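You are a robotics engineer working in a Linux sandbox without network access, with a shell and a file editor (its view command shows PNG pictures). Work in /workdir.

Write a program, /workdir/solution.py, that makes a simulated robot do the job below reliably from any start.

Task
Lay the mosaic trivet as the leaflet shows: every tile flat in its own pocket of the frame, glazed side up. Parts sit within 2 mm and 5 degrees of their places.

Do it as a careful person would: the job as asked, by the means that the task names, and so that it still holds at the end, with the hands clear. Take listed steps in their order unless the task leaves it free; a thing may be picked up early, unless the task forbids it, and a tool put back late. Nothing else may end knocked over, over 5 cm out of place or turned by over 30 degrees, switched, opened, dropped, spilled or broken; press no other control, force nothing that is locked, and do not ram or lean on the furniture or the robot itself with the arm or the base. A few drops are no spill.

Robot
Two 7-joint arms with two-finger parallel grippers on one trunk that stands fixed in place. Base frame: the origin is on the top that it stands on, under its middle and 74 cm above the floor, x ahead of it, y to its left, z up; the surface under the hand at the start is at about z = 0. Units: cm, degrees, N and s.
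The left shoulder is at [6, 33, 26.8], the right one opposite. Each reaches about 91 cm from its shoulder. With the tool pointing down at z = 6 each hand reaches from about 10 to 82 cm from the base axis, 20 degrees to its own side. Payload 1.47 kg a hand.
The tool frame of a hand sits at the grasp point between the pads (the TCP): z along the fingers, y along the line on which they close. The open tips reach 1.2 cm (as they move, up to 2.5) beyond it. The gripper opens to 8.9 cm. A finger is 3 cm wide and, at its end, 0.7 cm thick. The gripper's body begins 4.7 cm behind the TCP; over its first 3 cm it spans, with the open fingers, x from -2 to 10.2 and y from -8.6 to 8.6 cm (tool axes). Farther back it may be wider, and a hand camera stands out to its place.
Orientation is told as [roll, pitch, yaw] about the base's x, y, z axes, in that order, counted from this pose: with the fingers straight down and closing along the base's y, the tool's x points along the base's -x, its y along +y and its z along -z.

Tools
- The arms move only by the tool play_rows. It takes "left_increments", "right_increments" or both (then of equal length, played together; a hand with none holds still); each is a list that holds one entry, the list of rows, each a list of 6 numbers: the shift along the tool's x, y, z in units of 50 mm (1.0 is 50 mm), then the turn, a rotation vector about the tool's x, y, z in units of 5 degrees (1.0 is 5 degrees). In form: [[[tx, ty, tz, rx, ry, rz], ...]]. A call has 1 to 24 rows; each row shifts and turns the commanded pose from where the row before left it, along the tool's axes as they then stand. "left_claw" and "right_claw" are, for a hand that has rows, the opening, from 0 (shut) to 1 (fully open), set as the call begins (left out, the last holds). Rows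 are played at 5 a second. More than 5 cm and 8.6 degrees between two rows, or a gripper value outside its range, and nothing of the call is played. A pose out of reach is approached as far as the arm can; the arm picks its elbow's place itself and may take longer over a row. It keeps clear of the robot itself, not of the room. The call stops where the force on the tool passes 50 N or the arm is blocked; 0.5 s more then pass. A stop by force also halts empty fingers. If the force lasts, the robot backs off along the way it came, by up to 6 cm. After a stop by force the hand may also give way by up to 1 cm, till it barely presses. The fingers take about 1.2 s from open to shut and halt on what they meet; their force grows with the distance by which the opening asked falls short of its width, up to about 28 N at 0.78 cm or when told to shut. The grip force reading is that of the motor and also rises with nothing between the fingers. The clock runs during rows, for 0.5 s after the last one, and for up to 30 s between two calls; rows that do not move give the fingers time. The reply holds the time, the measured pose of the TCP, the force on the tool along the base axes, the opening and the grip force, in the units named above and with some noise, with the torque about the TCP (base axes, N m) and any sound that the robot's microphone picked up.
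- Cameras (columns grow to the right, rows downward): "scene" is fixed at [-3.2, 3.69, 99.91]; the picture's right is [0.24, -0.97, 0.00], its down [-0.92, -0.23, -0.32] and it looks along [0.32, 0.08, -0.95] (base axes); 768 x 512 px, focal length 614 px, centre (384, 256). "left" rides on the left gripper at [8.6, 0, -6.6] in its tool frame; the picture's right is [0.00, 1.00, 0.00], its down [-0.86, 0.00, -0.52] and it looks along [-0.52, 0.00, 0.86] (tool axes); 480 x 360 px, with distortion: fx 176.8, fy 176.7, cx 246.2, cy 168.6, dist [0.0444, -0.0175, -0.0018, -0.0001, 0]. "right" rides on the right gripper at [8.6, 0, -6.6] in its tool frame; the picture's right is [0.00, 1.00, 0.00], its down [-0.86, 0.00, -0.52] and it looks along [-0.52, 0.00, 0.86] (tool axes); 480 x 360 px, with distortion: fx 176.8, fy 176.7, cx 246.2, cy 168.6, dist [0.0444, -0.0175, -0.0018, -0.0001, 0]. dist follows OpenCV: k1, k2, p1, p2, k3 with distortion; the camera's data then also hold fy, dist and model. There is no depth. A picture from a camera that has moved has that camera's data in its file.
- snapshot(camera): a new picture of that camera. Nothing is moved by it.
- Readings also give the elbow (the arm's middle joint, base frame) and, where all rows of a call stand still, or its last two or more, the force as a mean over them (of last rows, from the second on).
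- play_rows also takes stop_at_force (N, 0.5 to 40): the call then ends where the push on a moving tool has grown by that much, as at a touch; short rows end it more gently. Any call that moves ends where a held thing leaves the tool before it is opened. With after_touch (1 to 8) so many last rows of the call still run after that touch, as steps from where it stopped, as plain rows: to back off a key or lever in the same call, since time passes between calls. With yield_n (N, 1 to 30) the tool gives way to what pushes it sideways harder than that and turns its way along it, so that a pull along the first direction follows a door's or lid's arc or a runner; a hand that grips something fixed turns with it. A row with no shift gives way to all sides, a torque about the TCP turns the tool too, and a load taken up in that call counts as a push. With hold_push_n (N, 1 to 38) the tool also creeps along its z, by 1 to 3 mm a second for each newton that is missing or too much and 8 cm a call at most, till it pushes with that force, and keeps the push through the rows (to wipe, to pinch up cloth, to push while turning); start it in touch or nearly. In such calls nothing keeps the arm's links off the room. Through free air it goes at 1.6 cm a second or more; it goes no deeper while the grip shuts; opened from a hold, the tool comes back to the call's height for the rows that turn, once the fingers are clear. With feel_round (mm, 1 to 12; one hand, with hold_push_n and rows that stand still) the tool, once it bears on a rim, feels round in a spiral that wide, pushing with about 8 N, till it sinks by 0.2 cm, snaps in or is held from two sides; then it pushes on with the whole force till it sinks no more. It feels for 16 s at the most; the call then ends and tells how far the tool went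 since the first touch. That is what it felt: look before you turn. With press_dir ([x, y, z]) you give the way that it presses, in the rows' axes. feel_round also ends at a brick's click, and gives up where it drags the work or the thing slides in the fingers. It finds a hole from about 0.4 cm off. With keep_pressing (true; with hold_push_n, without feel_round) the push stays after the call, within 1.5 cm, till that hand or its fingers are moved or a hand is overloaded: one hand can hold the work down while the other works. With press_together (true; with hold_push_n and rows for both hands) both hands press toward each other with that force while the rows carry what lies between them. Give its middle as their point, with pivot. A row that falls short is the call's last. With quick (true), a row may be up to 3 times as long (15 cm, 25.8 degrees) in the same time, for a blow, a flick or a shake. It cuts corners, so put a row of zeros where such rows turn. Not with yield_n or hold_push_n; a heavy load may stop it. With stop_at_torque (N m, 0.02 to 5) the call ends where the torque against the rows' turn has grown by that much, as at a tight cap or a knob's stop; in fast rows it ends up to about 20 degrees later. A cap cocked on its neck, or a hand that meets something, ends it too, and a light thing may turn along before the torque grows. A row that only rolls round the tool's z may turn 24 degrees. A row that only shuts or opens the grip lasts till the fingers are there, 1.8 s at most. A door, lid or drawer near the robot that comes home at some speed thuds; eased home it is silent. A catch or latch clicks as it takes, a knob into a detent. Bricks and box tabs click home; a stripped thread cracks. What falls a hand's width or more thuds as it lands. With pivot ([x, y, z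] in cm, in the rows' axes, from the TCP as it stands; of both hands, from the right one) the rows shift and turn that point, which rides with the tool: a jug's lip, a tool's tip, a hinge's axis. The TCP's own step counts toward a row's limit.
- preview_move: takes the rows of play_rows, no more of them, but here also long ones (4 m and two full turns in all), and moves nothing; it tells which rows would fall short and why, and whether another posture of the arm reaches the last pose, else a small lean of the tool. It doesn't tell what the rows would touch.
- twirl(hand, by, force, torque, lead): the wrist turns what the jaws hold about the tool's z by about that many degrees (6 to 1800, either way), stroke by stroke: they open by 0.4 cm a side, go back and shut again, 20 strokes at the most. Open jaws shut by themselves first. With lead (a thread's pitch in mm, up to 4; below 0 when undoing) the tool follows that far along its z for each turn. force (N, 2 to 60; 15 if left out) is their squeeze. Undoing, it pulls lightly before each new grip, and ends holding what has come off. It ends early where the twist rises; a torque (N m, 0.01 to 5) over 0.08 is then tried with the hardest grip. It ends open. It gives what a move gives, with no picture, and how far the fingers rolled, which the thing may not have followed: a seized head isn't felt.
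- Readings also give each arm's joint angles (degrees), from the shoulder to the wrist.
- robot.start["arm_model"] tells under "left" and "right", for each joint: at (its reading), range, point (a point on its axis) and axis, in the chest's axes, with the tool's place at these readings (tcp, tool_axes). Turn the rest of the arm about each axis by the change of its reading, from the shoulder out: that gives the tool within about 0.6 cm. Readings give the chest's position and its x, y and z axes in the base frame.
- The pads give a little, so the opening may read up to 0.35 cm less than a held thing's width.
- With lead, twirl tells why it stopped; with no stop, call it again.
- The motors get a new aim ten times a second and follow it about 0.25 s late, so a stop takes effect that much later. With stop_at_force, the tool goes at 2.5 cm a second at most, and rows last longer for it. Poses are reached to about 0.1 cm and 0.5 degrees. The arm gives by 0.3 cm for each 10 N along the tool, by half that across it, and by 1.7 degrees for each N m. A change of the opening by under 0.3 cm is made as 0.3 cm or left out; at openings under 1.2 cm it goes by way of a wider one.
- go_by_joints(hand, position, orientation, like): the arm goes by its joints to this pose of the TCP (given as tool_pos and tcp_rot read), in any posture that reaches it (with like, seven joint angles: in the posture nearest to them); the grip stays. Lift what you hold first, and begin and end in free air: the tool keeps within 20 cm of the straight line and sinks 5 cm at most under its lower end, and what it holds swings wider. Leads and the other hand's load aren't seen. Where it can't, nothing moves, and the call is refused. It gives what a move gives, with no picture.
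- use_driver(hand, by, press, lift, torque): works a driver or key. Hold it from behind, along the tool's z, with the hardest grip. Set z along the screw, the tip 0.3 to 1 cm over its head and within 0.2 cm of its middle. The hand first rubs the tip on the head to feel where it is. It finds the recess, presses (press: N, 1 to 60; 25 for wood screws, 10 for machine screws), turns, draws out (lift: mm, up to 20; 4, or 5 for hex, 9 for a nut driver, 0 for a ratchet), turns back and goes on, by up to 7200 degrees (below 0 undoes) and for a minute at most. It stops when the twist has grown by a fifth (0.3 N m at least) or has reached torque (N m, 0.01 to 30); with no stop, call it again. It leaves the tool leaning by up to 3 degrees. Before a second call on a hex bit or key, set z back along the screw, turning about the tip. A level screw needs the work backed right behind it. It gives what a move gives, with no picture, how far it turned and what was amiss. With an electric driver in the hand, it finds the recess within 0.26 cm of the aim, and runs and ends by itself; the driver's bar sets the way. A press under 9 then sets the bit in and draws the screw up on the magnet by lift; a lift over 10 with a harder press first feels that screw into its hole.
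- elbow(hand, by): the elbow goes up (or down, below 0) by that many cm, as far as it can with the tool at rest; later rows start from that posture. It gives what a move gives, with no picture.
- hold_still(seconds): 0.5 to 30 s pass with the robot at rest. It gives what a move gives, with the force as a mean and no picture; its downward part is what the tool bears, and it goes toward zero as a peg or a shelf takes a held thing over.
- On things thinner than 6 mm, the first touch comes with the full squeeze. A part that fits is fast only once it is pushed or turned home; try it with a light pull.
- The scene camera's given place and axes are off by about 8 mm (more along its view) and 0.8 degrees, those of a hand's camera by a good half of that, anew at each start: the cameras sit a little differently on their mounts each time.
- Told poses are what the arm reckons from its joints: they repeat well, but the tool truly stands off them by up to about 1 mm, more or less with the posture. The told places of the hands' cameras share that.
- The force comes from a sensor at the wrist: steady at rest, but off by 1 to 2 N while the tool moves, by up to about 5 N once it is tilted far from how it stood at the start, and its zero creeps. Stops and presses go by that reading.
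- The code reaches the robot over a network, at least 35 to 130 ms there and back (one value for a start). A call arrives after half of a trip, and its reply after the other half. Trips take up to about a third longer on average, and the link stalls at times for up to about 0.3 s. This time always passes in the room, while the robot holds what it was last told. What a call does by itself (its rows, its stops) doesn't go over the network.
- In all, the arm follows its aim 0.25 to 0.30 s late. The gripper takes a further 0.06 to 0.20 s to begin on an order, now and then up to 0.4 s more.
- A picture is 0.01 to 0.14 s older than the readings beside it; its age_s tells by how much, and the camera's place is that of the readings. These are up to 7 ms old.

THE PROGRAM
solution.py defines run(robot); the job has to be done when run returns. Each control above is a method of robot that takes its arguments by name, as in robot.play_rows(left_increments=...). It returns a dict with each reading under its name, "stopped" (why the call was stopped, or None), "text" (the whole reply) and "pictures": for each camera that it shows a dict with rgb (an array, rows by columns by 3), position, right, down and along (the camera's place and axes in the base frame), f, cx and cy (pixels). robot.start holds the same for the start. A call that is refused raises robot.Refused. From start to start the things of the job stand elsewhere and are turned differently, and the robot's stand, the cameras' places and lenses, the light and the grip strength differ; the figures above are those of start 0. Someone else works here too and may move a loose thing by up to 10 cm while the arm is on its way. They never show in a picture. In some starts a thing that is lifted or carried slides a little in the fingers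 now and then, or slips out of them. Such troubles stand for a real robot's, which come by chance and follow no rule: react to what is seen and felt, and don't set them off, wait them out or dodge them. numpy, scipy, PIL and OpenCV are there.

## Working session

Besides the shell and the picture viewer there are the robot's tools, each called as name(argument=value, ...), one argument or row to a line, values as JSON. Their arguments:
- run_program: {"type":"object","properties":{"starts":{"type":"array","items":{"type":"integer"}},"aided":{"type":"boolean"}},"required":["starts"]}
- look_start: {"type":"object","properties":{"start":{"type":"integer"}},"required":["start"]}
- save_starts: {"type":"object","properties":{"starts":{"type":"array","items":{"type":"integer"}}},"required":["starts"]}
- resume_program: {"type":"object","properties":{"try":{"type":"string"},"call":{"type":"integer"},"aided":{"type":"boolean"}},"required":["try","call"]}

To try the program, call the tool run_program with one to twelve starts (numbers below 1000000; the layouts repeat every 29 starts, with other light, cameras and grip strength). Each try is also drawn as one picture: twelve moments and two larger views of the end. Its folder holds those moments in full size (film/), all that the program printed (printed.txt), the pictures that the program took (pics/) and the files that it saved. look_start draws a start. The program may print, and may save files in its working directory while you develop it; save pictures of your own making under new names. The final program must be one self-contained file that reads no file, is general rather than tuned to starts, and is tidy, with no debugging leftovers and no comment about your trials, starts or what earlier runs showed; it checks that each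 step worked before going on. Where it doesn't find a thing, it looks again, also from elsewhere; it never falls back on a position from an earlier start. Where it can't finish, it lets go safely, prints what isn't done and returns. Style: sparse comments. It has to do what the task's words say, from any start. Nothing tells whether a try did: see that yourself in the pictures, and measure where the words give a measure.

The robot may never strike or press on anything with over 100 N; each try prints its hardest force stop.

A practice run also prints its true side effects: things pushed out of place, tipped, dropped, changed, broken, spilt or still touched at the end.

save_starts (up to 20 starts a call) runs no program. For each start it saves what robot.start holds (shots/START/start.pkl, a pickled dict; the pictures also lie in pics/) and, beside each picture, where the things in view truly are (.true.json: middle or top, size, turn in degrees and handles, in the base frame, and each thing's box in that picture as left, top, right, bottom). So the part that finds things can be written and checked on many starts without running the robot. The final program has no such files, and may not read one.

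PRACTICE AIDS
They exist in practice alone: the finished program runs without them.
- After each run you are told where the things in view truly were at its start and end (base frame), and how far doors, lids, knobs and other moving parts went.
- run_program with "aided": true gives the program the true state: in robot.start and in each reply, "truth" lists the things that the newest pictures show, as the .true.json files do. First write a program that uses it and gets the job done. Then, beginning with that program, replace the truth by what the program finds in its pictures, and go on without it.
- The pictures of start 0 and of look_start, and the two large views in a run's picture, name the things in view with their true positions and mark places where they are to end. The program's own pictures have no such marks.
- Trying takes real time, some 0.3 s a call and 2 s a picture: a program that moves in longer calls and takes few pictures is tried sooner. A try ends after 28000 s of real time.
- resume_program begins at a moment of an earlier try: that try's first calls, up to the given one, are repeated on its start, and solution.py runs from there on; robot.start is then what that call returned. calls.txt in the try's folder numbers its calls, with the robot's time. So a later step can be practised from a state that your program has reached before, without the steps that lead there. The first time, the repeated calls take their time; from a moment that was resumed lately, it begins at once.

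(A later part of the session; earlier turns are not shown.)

```bash
cd /workdir && cat dev/p1.py
```

```text
"""Lay the mosaic trivet as its leaflet shows: small tiles first, then oblong, then large."""
from collections import Counter
from contextlib import suppress
from dataclasses import dataclass
from itertools import cycle, product

import cv2
import numpy as np
from scipy import ndimage
from scipy.spatial.transform import Rotation

# Sizes of the kit and of the gripper. Lengths are in cm and angles in degrees throughout.
CELLS, PITCH, JOINT, THICK = 6, 2.6, 0.2, 1.0
OUTER, INNER = 9.4, 7.85
RIM_HEIGHT, POCKET_DEPTH, RIB_HEIGHT = 2.1, 0.6, 0.4
TRAY_FLOOR, TRAY_RIM = 0.4, 1.2
SIZES = {(1, 1): 'small', (2, 1): 'oblong', (2, 2): 'large'}
CARD_WIDTH, CARD_HEIGHT, CARD_LEAN = 42.0, 30.6, 30.0
PLAN_UP, PLAN_RIGHT, PLAN_SCALE = 6.33, 13.38, 0.4745
TIP_REACH = ([0.0, 1.3, 2.4, 3.1, 4.0, 5.0, 6.0, 8.9], [2.42, 2.5, 2.5, 2.47, 2.39, 2.26, 2.08, 1.2])
FULL_OPEN = 8.9

TRAVEL = 6.8
DOWN = np.diag([-1.0, 1.0, -1.0, 1.0])
SIDES = np.array([[1.0, 0, 0], [0, 1, 0], [-1, 0, 0], [0, -1, 0]])


class Setback(Exception):
    """A step did not work out."""


class Stopped(Setback):
    """The robot ended a move early."""


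class FellShort(Setback):
    """An arm did not get where it was sent."""


class Slip(Setback):
    """The held tile has left the fingers."""


# ---------------------------------------------------------------- geometry

def pose(x=0.0, y=0.0, z=0.0, yaw=0.0):
    c, s = np.cos(np.radians(yaw)), np.sin(np.radians(yaw))
    return np.array([[c, -s, 0, x], [s, c, 0, y], [0, 0, 1, z], [0, 0, 0, 1.0]])


def twist(v):
    """The pose given by a shift v[:3] and a rotation vector v[3:]."""
    T = pose(*v[:3])
    T[:3, :3] = cv2.Rodrigues(np.radians(np.asarray(v[3:], float)))[0]
    return T


def untwist(T):
    return np.r_[T[:3, 3], Rotation.from_matrix(T[:3, :3]).as_rotvec(degrees=True)]


def between(A, B):
    return np.linalg.inv(A) @ B


def apply(T, points):
    return np.asarray(points, float) @ T[:3, :3].T + T[:3, 3]


def yaw_of(T):
    return np.degrees(np.arctan2(T[1, 0], T[0, 0]))


def tilt_of(T):
    return np.degrees(np.arccos(min(1.0, T[2, 2])))


def level(T, z):
    return pose(T[0, 3], T[1, 3], z, yaw_of(T))


def apart(A, B):
    return np.linalg.norm(A[:2, 3] - B[:2, 3])


def wrap(angle, period=360):
    return (angle + period / 2) % period - period / 2


def unit(v):
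    return v / (np.linalg.norm(v, axis=-1, keepdims=True) + 1e-9)


def grid(xs, ys, zs=(0.0,)):
    return np.stack(np.meshgrid(xs, ys, zs, indexing='ij'), -1).reshape(-1, 3)


def span(half, step):
    return np.arange(-round(half / step), round(half / step) + 1) * step


def tip_reach(opening):
    return np.interp(opening, *TIP_REACH)


def half_of(cells):
    return (np.array(cells) * PITCH - JOINT) / 2


def inside(points, T, half):
    return (abs((points - T[:3, 3])[..., :2] @ T[:2, :2]) < half).all(-1)


def face_of(cells, T):
    return apply(T, grid(span(0.6, 0.3), span(0.6, 0.3)) * [*cells, 0])


def solve(misses, spread, start=None, soft=0.5):
    """Robust least squares of pixel misses; spread is each unknown's likely size."""
    spread = np.asarray(spread, float)
    x = np.zeros(len(spread)) if start is None else start.copy()
    prior = (0.4 / spread) ** 2
    for _ in range(3):
        r = misses(x)
        J = np.stack([misses(x + d) - r for d in np.eye(len(x)) * 1e-4], 1) * 1e4
        step = np.zeros(len(x))
        for scale in (8, 4, 2, 1, 1):
            w = 1 / (1 + ((r + J @ step) / (soft * scale)) ** 2)
            step = -np.linalg.solve(J.T @ (J * w[:, None]) + np.diag(prior), J.T @ (w * r) + prior * x)
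        x = x + step
    return x


# ---------------------------------------------------------------- pictures

class View:
    """A picture with its camera; `seen` is false where the hand hides the room."""

    def __init__(self, picture, hand, mount, opening):
        self.picture, self.hand, self.opening = picture, hand, opening
        self.rgb = np.asarray(picture['rgb'], np.float32)
        self.camera = hand @ mount
        self.seen = np.zeros(self.rgb.shape[:2], np.float32)
        self.seen[4:-4, 4:-4] = 1

    def pixels(self, points, camera=None):
        camera = self.camera if camera is None else camera
        p = self.picture
        local = (points - camera[:3, 3]) @ camera[:3, :3]
        depth = np.maximum(local[..., 2], 0.3)
        x, y = local[..., 0] / depth, local[..., 1] / depth
        k1, k2, p1, p2, k3 = p.get('dist', [0] * 5)
        r = np.minimum(x * x + y * y, 3.5)
        gain = 1 + r * (k1 + r * (k2 + r * k3))
        u = x * gain + 2 * p1 * x * y + p2 * (r + 2 * x * x)
        v = y * gain + 2 * p2 * x * y + p1 * (r + 2 * y * y)
        return np.stack([p['f'] * u + p['cx'], p.get('fy', p['f']) * v + p['cy']], -1) - 0.5

    def hide(self, points):
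        hull = cv2.convexHull(self.pixels(points).clip(-3000, 3000).astype(np.int32))
        cv2.fillConvexPoly(self.seen, hull, 0)

    def shows(self, points):
        return sample(self.seen, self.pixels(points)) > 0.99

    def colours(self, points):
        return sample(self.rgb, self.pixels(points))

    def across(self, points, along, outward, reach):
        """Cuts across an edge: pixels, normals, offsets, and the colours with their slopes there."""
        uv = self.pixels(points)
        tangent = unit(self.pixels(points + 0.01 * along) - uv)
        normal = tangent[:, ::-1] * [-1, 1]
        normal *= np.sign(((self.pixels(points + 0.01 * outward) - uv) * normal).sum(1))[:, None]
        s = span(reach + 3, 0.25)
        cuts = uv[:, None] + s[:, None] * normal[:, None]
        colour = np.mean([sample(self.rgb, cuts + k * tangent[:, None], cv2.INTER_CUBIC) for k in span(2, 1)], 0)
        slope = 4 * ndimage.gaussian_filter1d(colour, 3, axis=1, order=1)
        return uv, normal, s[12:-12], colour, slope[:, 12:-12]


def sample(image, uv, how=cv2.INTER_LINEAR):
    flat = uv.reshape(-1, uv.shape[-2], 2).astype(np.float32)
    return cv2.remap(image, flat, None, how).reshape(uv.shape[:-1] + image.shape[2:])


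@dataclass
class Edges:
    """Points of a model, and where one picture shows the edges through them."""
    view: View
    points: np.ndarray
    uv: np.ndarray
    normal: np.ndarray

    @classmethod
    def at_peaks(cls, view, points, uv, normal, s, strength, least, trust=1.0, masked=True):
        peaks = strength * (strength == ndimage.maximum_filter1d(strength, 3, axis=1))
        k = (peaks * trust).argmax(1).clip(1, len(s) - 2)
        a, b, c = (strength[np.arange(len(k)), k + i] for i in (-1, 0, 1))
        offset = s[k] + 0.125 * (a - c) / np.minimum(a - 2 * b + c, -1e-6)
        good = (b > least) & (b >= a) & (b >= c) & (sample(view.seen, uv) > 0.99 if masked else True)
        return cls(view, points[good], (uv + offset[:, None] * normal)[good], normal[good])

    def misses(self, T, camera=None):
        return ((self.view.pixels(apply(T, self.points), camera) - self.uv) * self.normal).sum(1)


# ---------------------------------------------------------------- frame and leaflet
# A frame's pose lies in the middle of its rim's top, with x toward the handle.

def search_frame(view, planes, reach_x, reach_y):
    """The best match of a wooden rim with a handle on any of these planes: (score, pose)."""
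    step = 0.4
    x, y = np.meshgrid(span(12.8, step), span(12.8, step), indexing='ij')
    ring = np.maximum(abs(x), abs(y))
    tab = (np.minimum(abs(x), abs(y)) < 1.8) & (ring > OUTER) & (ring < 11.8)
    wood = (ring > INNER) & (ring < OUTER) | tab & (x > OUTER)
    around = ((ring > OUTER) & (ring < 11) | tab) & ~wood
    template = (wood / wood.sum() - around / around.sum()).astype(np.float32)
    red, blue = view.rgb[..., 0], view.rgb[..., 2]
    woody = np.clip((red - blue) / (red + blue + 20) * 4 - 0.35, 0, 1)
    woody = (woody - 0.4) * view.seen
    xs, ys = span(reach_x + 12.8, step), span(reach_y + 12.8, step)
    points = grid(xs, ys).reshape(len(xs), len(ys), 3)
    best = (-1.0, None)
    for plane in planes:
        scores = cv2.matchTemplate(sample(woody, view.pixels(apply(plane, points))), template, cv2.TM_CCORR)
        if scores.max() > best[0]:
            i, j = np.array(np.unravel_index(scores.argmax(), scores.shape)) + len(x) // 2
            best = (float(scores.max()), plane @ pose(xs[i], ys[j]))
    return best


def spot_frame(view, x, y, reach):
    return search_frame(view, [pose(x, y, RIM_HEIGHT, yaw) for yaw in range(0, 360, 3)], reach, reach)


def rim_edges(view, T, reach):
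    outward = np.repeat(SIDES, 40, 0)
    along = np.cross([0, 0, 1], outward)
    points = outward * OUTER + along * np.tile(np.linspace(-8.6, 8.6, 40), 4)[:, None]
    bare = (outward[:, 0] < 1) | (abs(points[:, 1]) > 3.6)
    points, along, outward = points[bare], along[bare] @ T[:3, :3].T, outward[bare] @ T[:3, :3].T
    uv, normal, s, _, slope = view.across(apply(T, points), along, outward, reach)
    return Edges.at_peaks(view, points, uv, normal, s, slope[..., 2] - slope[..., 0], 5)


def fit_rim(view, guess, spread, reaches=(8, 3, 2)):
    """The frame's pose near a guess, or None if the picture does not bear it out."""
    x = np.zeros(6)
    for reach in reaches:
        edges = rim_edges(view, guess @ twist(x), reach)
        x = solve(lambda d: edges.misses(guess @ twist(d)), spread, x, reach / 6)
    T = guess @ twist(x)
    hits = edges.points[abs(edges.misses(T)) < 0.7]
    per_side = (hits @ SIDES.T > OUTER - 0.1).sum(0)
    return T if len(hits) >= 25 and min(per_side[::2].sum(), per_side[1::2].sum()) >= 4 else None


def finger_edges(view, reach):
    inward = np.repeat(SIDES[1::2], 8, 0)
    points = grid(np.tile(np.linspace(-0.8, 0.8, 8), 2), (0,), (-tip_reach(view.opening),)) - inward * view.opening / 2
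    turn = view.hand[:3, :3]
    uv, normal, s, _, slope = view.across(apply(view.hand, points), turn[:, 0], inward @ turn.T, reach)
    return Edges.at_peaks(view, points, uv, normal, s, slope[..., 0], 5, masked=False)


def fit_mount(views, frames, mount):
    """How a camera sits on its hand and where the frame is, from the frame's pose as each view shows it."""
    rims = [rim_edges(view, T, 2) for view, T in zip(views, frames)]
    frame, fingers = level(frames[0], RIM_HEIGHT), []

    def misses(x):
        M, T, shifts = mount @ twist(x[:6]), frame @ pose(x[6], x[7], 0, x[8]), x[10:].reshape(-1, 6)
        return np.concatenate([e.misses(T @ twist(d), e.view.hand @ M) for e, d in zip(rims, shifts)]
                              + [e.misses(np.eye(4), M) + x[9] for e in fingers])

    for _ in range(2):
        x = solve(misses, [0.6] * 3 + [0.3] * 3 + [2, 2, 4, 1] + ([0.04] * 3 + [0.07] * 3) * len(views))
        print('fit', x[:10], abs(x[10:].reshape(-1, 6)).max(0), np.mean(abs(misses(x)) < 0.7), [len(e.points) for e in fingers])
        if abs(x[10:].reshape(-1, 6)[:, :3]).max() > 0.3 or np.mean(abs(misses(x)) < 0.7) < 0.8:
            raise Setback('the views of the frame disagree')
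        for view in views:
            view.camera = view.hand @ mount @ twist(x[:6])
        fingers = [finger_edges(view, 4) for view in views]
    return mount @ twist(x[:6]), frame @ pose(x[6], x[7], 0, x[8])


@dataclass(eq=False)
class Pocket:
    """Its pose is that of the laid tile's top within the frame, with x along the longer side."""
    cells: tuple
    pose: np.ndarray
    shade: str = ''
    filled: bool = False


def read_pockets(views, frame):
    """Join the cells of the frame's grid that no rib parts."""
    joined = np.zeros((2 * CELLS - 1,) * 2, bool)
    joined[::2, ::2] = True
    for i, j in np.argwhere(np.indices(joined.shape).sum(0) % 2):
        x, y = (np.array([i, j]) - CELLS + 1) * PITCH / 2
        rib = frame @ pose(x, y, RIB_HEIGHT - POCKET_DEPTH, 0 if i % 2 else 90)
        points = apply(rib, grid(span(0.5, 0.05), span(0.8, 0.1))).reshape(21, 17, 3)
        pale = [(v.colours(points) @ [-0.3, 0, 1]).mean(1) for v in views if v.shows(points).all()]
        if not pale:
            raise Setback('part of the frame is hidden')
        joined[i, j] = np.median([p[6:15].max() - max(p[0], p[-1]) for p in pale]) < 6
    pockets = []
    for box in ndimage.find_objects(ndimage.label(joined)[0]):
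        cells = [(s.stop - s.start + 1) // 2 for s in box]
        x, y = [(s.start + s.stop + 1 - 2 * CELLS) * PITCH / 4 for s in box]
        place = pose(x, y, THICK - POCKET_DEPTH, 90 * (cells[1] > cells[0]))
        pockets.append(Pocket((max(cells), min(cells)), place))
    if any(p.cells not in SIZES for p in pockets) or sum(np.prod(p.cells) for p in pockets) != CELLS ** 2:
        raise Setback('the pockets are not clear')
    return pockets


# The leaflet's pose lies in the middle of its foot, with x away from the reader.
CARD_FACE = twist([0, 0, 0, 0, CARD_LEAN - 90, 0])
CARD_PLAN = CARD_FACE @ pose(PLAN_UP, -PLAN_RIGHT) @ np.diag([PLAN_SCALE] * 3 + [1])


def read_leaflet(view, near, pockets):
    """Give each pocket the shade that the drawing from above has; returns the leaflet's pose."""
    feet = [near @ pose(yaw=yaw) @ pose(x) for yaw in span(30, 5) for x in span(13, 0.65)]
    score, plan = search_frame(view, [foot @ CARD_PLAN for foot in feet], 0.8, 44)
    plan = fit_rim(view, plan, [2, 2, 2, 5, 1, 3], (4, 2, 2)) if score > 0.35 else None
    if plan is None:
        raise Setback('the leaflet is not in sight')
    patches = [face_of(p.cells, plan @ level(p.pose, 0)) for p in pockets]
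    light = np.array([view.colours(patch).mean(1) for patch in patches])
    light = (light - light.mean(1).min()) / np.ptp(light.mean(1))
    if light.std(1).max() > 0.08 or not all(view.shows(patch).all() for patch in patches):
        raise Setback('the leaflet does not match the pockets')
    for pocket, value in zip(pockets, light.mean(1)):
        pocket.shade = 'white' if value > 0.65 else 'grey' if value > 0.16 else 'black'
    return level(plan @ np.linalg.inv(CARD_PLAN), 0)
```

```bash
cd /workdir && cat dev/p2.py dev/p3.py
```

```text
# ---------------------------------------------------------------- tiles

@dataclass(eq=False)
class Tile:
    """Its pose lies in the middle of its top, with x along the longer side."""
    cells: tuple
    pose: np.ndarray
    tone: float = 0.0

    @property
    def shade(self):
        return 'white' if self.tone > 1.1 else 'grey' if self.tone > 0.42 else 'black'


def border_of(cells, count, share):
    """Points along the middle share of each edge of a tile's top, and their outward directions."""
    outward = np.repeat(SIDES, count, 0)
    along = np.cross([0, 0, 1], outward) * np.tile(np.linspace(-share, share, count), 4)[:, None]
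    return (outward + along) * [*half_of(cells), 0], outward


def tone_of(view, cells, T):
    """A tile's brightness against the ground round it, which shares its shadows."""
    border, outward = border_of(cells, 5, 1)
    ground = apply(T, border + outward - [0, 0, THICK])
    return np.median(view.colours(face_of(cells, T)).mean(1)) / (np.percentile(view.colours(ground).max(1), 65) + 25)


def corners_of(cells, T, margin=0.0):
    x, y = half_of(cells) + margin
    return apply(T, grid((-x, x), (-y, y), (0, -THICK)))


def spot_tiles(view, plane, reach):
    """Plain, colourless rectangles of a tile's size on a level plane, the clearest first."""
    step, found = 0.13, []
    xs = span(reach + 3, step)
    points = grid(xs, xs).reshape(len(xs), len(xs), 3)
    tone = np.log(cv2.GaussianBlur(view.rgb, (0, 0), 0.6) + 12)
    for yaw in range(0, 90, 6):
        uv = view.pixels(apply(plane @ pose(yaw=yaw), points))
        flat, seen = sample(tone, uv), sample(view.seen, uv)
        slopes = np.gradient(flat, step, axis=(0, 1))
        for cells in ((1, 1), (2, 1), (1, 2), (2, 2)):
            n = (half_of(cells) / step).round().astype(int)
            sides, rough = [], 0
            for axis, slope in enumerate(slopes):
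                strip = cv2.blur(slope, ((7, 1), (1, 7))[axis])
                strip = np.sqrt(cv2.transform(strip * strip, np.ones((1, 3))))
                rough = np.maximum(rough, cv2.dilate(strip, np.ones(2 * n - 9)))
                strip = cv2.dilate(strip, np.ones(((3, 1), (1, 3))[axis]))
                strip = cv2.erode(strip, np.ones(((1, 2 * n[1] - 9), (2 * n[0] - 9, 1))[axis]))
                sides += [np.roll(strip, shift, axis) for shift in (-n[axis], n[axis])]
            score = np.prod(sides, 0) ** 0.125 * np.min(sides, 0) ** 0.5 / (rough + 0.35)
            score *= cv2.erode(seen, np.ones(2 * n + 1), borderValue=0)
            for i, j in np.argwhere((score > 0.8) & (score == cv2.dilate(score, np.ones((9, 9))))):
                colour = np.exp(flat[i - 4:i + 5, j - 4:j + 5].mean((0, 1)))
                if np.hypot(xs[i], xs[j]) < reach and colour.max() < 1.35 * colour.min():
                    T = plane @ pose(yaw=yaw) @ pose(xs[i], xs[j], 0, 90 * (cells == (1, 2)))
                    found.append((score[i, j], Tile((max(cells), min(cells)), T)))
    tiles = []
    for score, tile in sorted(found, key=lambda item: -item[0]):
        if all(apart(tile.pose, t.pose) > 0.8 * (half_of(t.cells) + half_of(tile.cells))[1] for t in tiles):
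            tile.tone = tone_of(view, tile.cells, tile.pose)
            tiles.append(tile)
            tile.score = score
    return tiles


def tile_edges(view, cells, T, reach):
    """The edges of the top, and the lower edges of those sides that show as a clear band."""
    top, outward = border_of(cells, 12, 0.72)
    along = np.cross([0, 0, 1], outward)
    ray = between(T, view.camera)[:3, 3] - top
    band = view.picture['f'] * THICK * (ray * outward).sum(1) / (ray * ray).sum(1)
    use = np.r_[(band < 0.5) | (band > 2.5), band > 2.5]
    points = np.r_[top, top - [0, 0, THICK]][use]
    own = view.colours(apply(T, np.r_[top - 0.5 * outward, top - [0, 0, 0.55]][use]))[:, None]
    along, outward = (np.r_[d, d][use] @ T[:3, :3].T for d in (along, outward))
    uv, normal, s, colour, slope = view.across(apply(T, points), along, outward, reach)
    # Unlike a shadow's edge, a tile's edge changes the hue and borders on the tile's own colour.
    slope = slope - 0.55 * slope.mean(2, keepdims=True)
    stray = np.linalg.norm(colour[:, 1:-23] - own, axis=2) / (6 + 0.15 * np.linalg.norm(own, axis=2))
    return Edges.at_peaks(view, points, uv, normal, s, np.linalg.norm(slope, axis=2), 1.2, 1 / (1 + stray ** 4))


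def fit_tile(views, cells, guess, spread, reaches=(7, 3, 1.5)):
    """A tile's pose near a guess, and the share of its edges that the pictures bear out."""
    x = np.zeros(7)
    for reach in reaches:
        edges = [tile_edges(view, cells, guess @ twist(x[:6]), reach) for view in views]

        def misses(d):
            return np.concatenate([e.misses(guess @ twist(d[:6])) for e in edges]) + d[6]

        x = solve(misses, [*spread, 0.1], x, reach / 5)
    return guess @ twist(x[:6]), np.sum(abs(misses(x)) < 0.6) / (48 * len(views))


def spot_stray(views, cells, near, reach, relief):
    """The likeliest pose of a tile that rests on the known things at any slant, and its score."""
    random, count = np.random.default_rng(0), 400000
    xs = span(reach + 4, 0.1)
    ground = relief(grid(xs, xs) + [*near, 0]).reshape(len(xs), -1).T.astype(np.float32)
    border, outward = border_of(cells, 3, 0.65)
    sole = grid(span(0.9, 0.45), span(0.9, 0.45), (-1,)) * [*half_of(cells), THICK]

    def placed(guesses):
        turns = Rotation.from_rotvec(guesses[:, 3:] * [1, 1, 0], degrees=True)
        turns = (turns * Rotation.from_rotvec(guesses[:, 3:] * [0, 0, 1], degrees=True)).inv().as_matrix()
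        feet = sole @ turns
        below = sample(ground, (feet[..., :2] + guesses[:, None, :2] - xs[0]) * 10)
        return turns, guesses[:, :3] + [*near, 0] + np.outer((below - feet[..., 2]).max(1), [0, 0, 1])

    def rate(guesses, margin):
        turns, middles = placed(guesses)
        points = np.r_[border - margin * outward, border + margin * outward, border[::3] / 3] @ turns + middles[:, None]
        tones = np.array([np.sqrt(view.colours(points) + 4) for view in views])
        own = np.delete(tones, slice(12, 24), 2)
        mean = own.mean(2, keepdims=True)
        contrast = np.linalg.norm(tones[:, :, 12:24] - tones[:, :, :12], axis=3)
        rough = np.linalg.norm(own - mean, axis=3)
        tint = np.maximum(np.ptp(mean, axis=3) / mean.max(3) - 0.1, 0)
        return ((contrast / (contrast + 1)).mean((0, 2)) - (rough / (rough + 2)).mean((0, 2)) - 4 * tint.mean((0, 2))
                - 0.5 * guesses[:, 2] ** 2)

    guesses = random.uniform(-1, 1, (count, 6)) * [reach, reach, 0, 1, 1, 90]
    guesses[:, 3:5] *= random.choice([0, 15, 30, 60], (count, 1))
    scores = np.concatenate([rate(part, 0.45) for part in np.split(guesses, 200)])
    for keep, margin in ((400, 0.35), (150, 0.25), (50, 0.2), (20, 0.15), (10, 0.15), (5, 0.15)):
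        broods = guesses[np.argsort(-scores)[:keep], None] + margin * (
            random.normal(size=(keep, 150, 6)) * np.linspace(0, 1, 150)[:, None] * [1, 1, 1, 25, 25, 25])
        rates = np.array([rate(brood, margin) for brood in broods])
        guesses, scores = broods[np.arange(keep), rates.argmax(1)], rates.max(1)
    (turn,), (middle,) = placed(guesses[[scores.argmax()]])
    T = pose(*middle)
    T[:3, :3] = turn.T
    return T, scores.max()


def spot_trays(view, plane):
    """Large blue or green patches: (pose of the rim's top, half sizes)."""
    step = 0.3
    xs, ys = span(30, step), span(60, step)
    uv = view.pixels(apply(plane, grid(xs, ys).reshape(len(xs), len(ys), 3)))
    red, green, blue = cv2.split(sample(view.rgb * view.seen[..., None], uv) + 5)
    mask = (blue > 1.6 * red) | (green > 0.6 * (red + blue))
    trays = []
    for outline in cv2.findContours(ndimage.binary_opening(mask).T.astype(np.uint8), cv2.RETR_EXTERNAL, 1)[0]:
        if cv2.contourArea(outline) * step ** 2 > 250:
            (i, j), size, yaw = cv2.minAreaRect(outline)
            trays.append((plane @ pose(xs[0] + i * step, ys[0] + j * step, 0, yaw), np.array(size) * step / 2))
    return trays


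# ---------------------------------------------------------------- arms
# A hand's pose lies at the TCP, with z up the fingers and x away from its camera.

BEAR = 0.1


class Arm:
    """With its wrist flipped over, an arm works close to its own base; otherwise it reaches far."""

    def __init__(self, robot, side):
        self.robot, self.side = robot, side
        model = robot.start['arm_model'][side]
        self.base = np.array(model['point'][0][:2])
        self.sense = round(model['axis'][0][2])
        self.calibrated = self.parked = self.loaded = self.stuck = False
        self.rise = 0.0
        self.flipped = None
        self.read(robot.start)
        self.aim = self.hand
        picture = robot.start['pictures'][side]
        camera = pose(*picture['position'])
        camera[:3, :3] = np.array([picture[axis] for axis in ('right', 'down', 'along')]).T
        self.mount = between(self.hand, camera)

    def read(self, reply):
        self.hand = pose(*reply[self.side + '_tool_pos'])
        self.hand[:3, :3] = Rotation.from_euler('xyz', reply[self.side + '_tcp_rot'], degrees=True).as_matrix()
        self.opening = reply[self.side + '_opening']
        self.push = reply[self.side + '_wrist_force'][2]
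        self.elbow = np.array(reply[self.side + '_elbow'])
        self.joints = reply[self.side + '_joint angles']
        self.touched = 'a touch in row' in reply['text']
        return reply

    def polar(self, T):
        d = T[:2, 3] - self.base
        return np.hypot(*d), np.degrees(np.arctan2(d[1], d[0]))

    def wrist_turn(self, T, flipped):
        return wrap(yaw_of(T) - self.polar(T)[1] - (0 if flipped else 180))

    def reaches(self, T, flipped):
        near, far = (13, 54) if flipped else (22.5, 71.5)
        return near < self.polar(T)[0] < far and abs(self.wrist_turn(T, flipped)) < 150

    def cramped(self):
        """Whether the posture has drifted so far that a joint may soon be at its end."""
        low, high = (-30, 135) if self.flipped else (-105, 105)
        return self.stuck or not low < self.joints[2] < high

    def way(self, start, goal, step):
        """Poses from start to goal that go round the arm's base and keep the wrist within its range."""
        ends = np.array([[*T[:3, 3], self.wrist_turn(T, self.flipped), *untwist(between(level(T, T[2, 3]), T))]
                         for T in (start, goal)])
        nearest = min(self.polar(start)[0], self.polar(goal)[0], 30)

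        def at(t):
            x, y, z, turn, *lean = [1 - t, t] @ ends
            radius, bearing = self.polar(pose(x, y))
            turn += 0 if self.flipped else 180
            return pose(*self.base, z, bearing) @ pose(max(radius, nearest), 0, 0, turn) @ twist(lean)

        pace = np.array([untwist(between(at(t), at(t + 0.01))) * 100 for t in np.linspace(0, 0.99, 12)])
        count = int((np.linalg.norm(pace.reshape(-1, 2, 3), axis=2) / [step, 7.5]).max()) + 1
        return [at((k + 1) / count) for k in range(count)]

    def play(self, path, opening=None, **options):
        """Play poses as rows."""
        self.parked = False
        if opening is not None:
            options[self.side + '_claw'] = float(opening / FULL_OPEN)
        for first in range(0, len(path), 24):
            part = [self.aim] + path[first:first + 24]
            rows = [(untwist(DOWN @ between(a, b) @ DOWN) / 5).round(6).tolist() for a, b in zip(part, part[1:])]
            reply = self.read(self.robot.play_rows(**{self.side + '_increments': [rows]}, **options))
            self.aim = self.hand if reply['stopped'] else part[-1]
            if self.loaded and self.opening < THICK / 2:
                self.loaded = False
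                raise Slip('the tile slipped out of the fingers')
            if reply['stopped']:
                raise Stopped(reply['stopped'])

    def move(self, *goals, opening=None, step=4.0, rest=1, **options):
        """Go through free air. The commanded pose is never told, so the readings keep it in step."""
        path = [self.aim]
        for goal in goals:
            path += self.way(path[-1], goal, step)
        self.play(path[1:] + path[-1:] * rest, opening, **options)
        miss = untwist(between(self.aim, self.hand))
        worst = max(np.linalg.norm(miss[:3]), np.linalg.norm(miss[3:]) / 4)
        self.aim = self.aim @ twist(miss * (1 if worst > 0.3 else 0.6))
        if worst > 0.8:
            self.stuck = True
            raise FellShort(f'the {self.side} arm fell short')

    def grip(self, opening):
        self.play([self.aim] * 5, opening)

    def lift(self, z, **options):
        self.move(level(self.aim, max(z, self.aim[2, 3])), step=1.5, **options)

    def touch(self, goal, force=1.5):
        """Creep toward a pose and bear lightly on whatever is met; returns whether something was."""
        start, push = self.aim, self.push
        way = between(start, goal)[:3, 3]
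        length = np.linalg.norm(way)
        steps = np.r_[np.linspace(0, length - BEAR, int(min(22, length / 0.06 + 2)))[1:], length, length]
        with suppress(Stopped):
            self.play([start @ pose(*unit(way) * s) for s in steps], stop_at_force=force, after_touch=2)
            if not self.touched and self.push < push + force:
                return False
        self.aim = start @ pose(*unit(way) * (between(start, self.hand)[:3, 3] @ unit(way) + BEAR))
        return True

    def tips(self):
        return self.hand[2, 3] - tip_reach(self.opening)

    def look(self):
        view = View(self.robot.snapshot(camera=self.side)['pictures'][self.side], self.hand, self.mount, self.opening)
        gap, tip = self.opening / 2, -tip_reach(self.opening)
        margin = 0.15 if self.calibrated else 0.7
        outline = [(gap - margin, tip - margin), (gap + 0.9 + margin, tip - margin), (gap - margin, 6),
                   (gap + 2.6 + margin, tip + 4.5), (gap + 4 + margin, 6)]
        for side in (-1, 1):
            view.hide(apply(self.hand, [(x, side * y, z) for x in (-1.6, 1.6) for y, z in outline]))
        view.hide(apply(self.hand, grid((-2.5, 2), span(9, 1), (3.8, 6))))
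        return view

    def park(self, flipped=None):
        """Wait off to the side, where there is room to change the posture."""
        heading = -50 * self.sense
        out = pose(*self.base, 30, heading) @ pose(42)
        if not self.parked:
            bearing = self.polar(self.aim)[1]
            slant = {None: yaw_of(self.aim) - bearing, True: 0, False: heading}[self.flipped]
            arc = [pose(*self.base, 30, b) @ pose(42, 0, 0, slant) for b in np.linspace(bearing, heading, 4)]
            with suppress(FellShort):
                self.move(level(self.aim, max(self.aim[2, 3], 12)), *arc)
        if flipped is not None:
            like = [-50, 10, 0, 100, 170, -70, 0] if flipped else [-50, -15, 0, 125, 0, 70, -130]
            self.read(self.robot.go_by_joints(hand=self.side, position=out[:3, 3].tolist(), like=like,
                                              orientation=[0, 0, heading if flipped else 2 * heading]))
            self.aim, self.flipped, self.stuck = self.hand, flipped, False
        self.parked = True

    def raise_elbow(self):
        sideways = between(pose(*self.base, 0, self.polar(self.hand)[1]), pose(*self.elbow))[1, 3]
        if abs(sideways) > 14:
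            self.read(self.robot.elbow(hand=self.side, by=10))
            self.aim = self.hand
```

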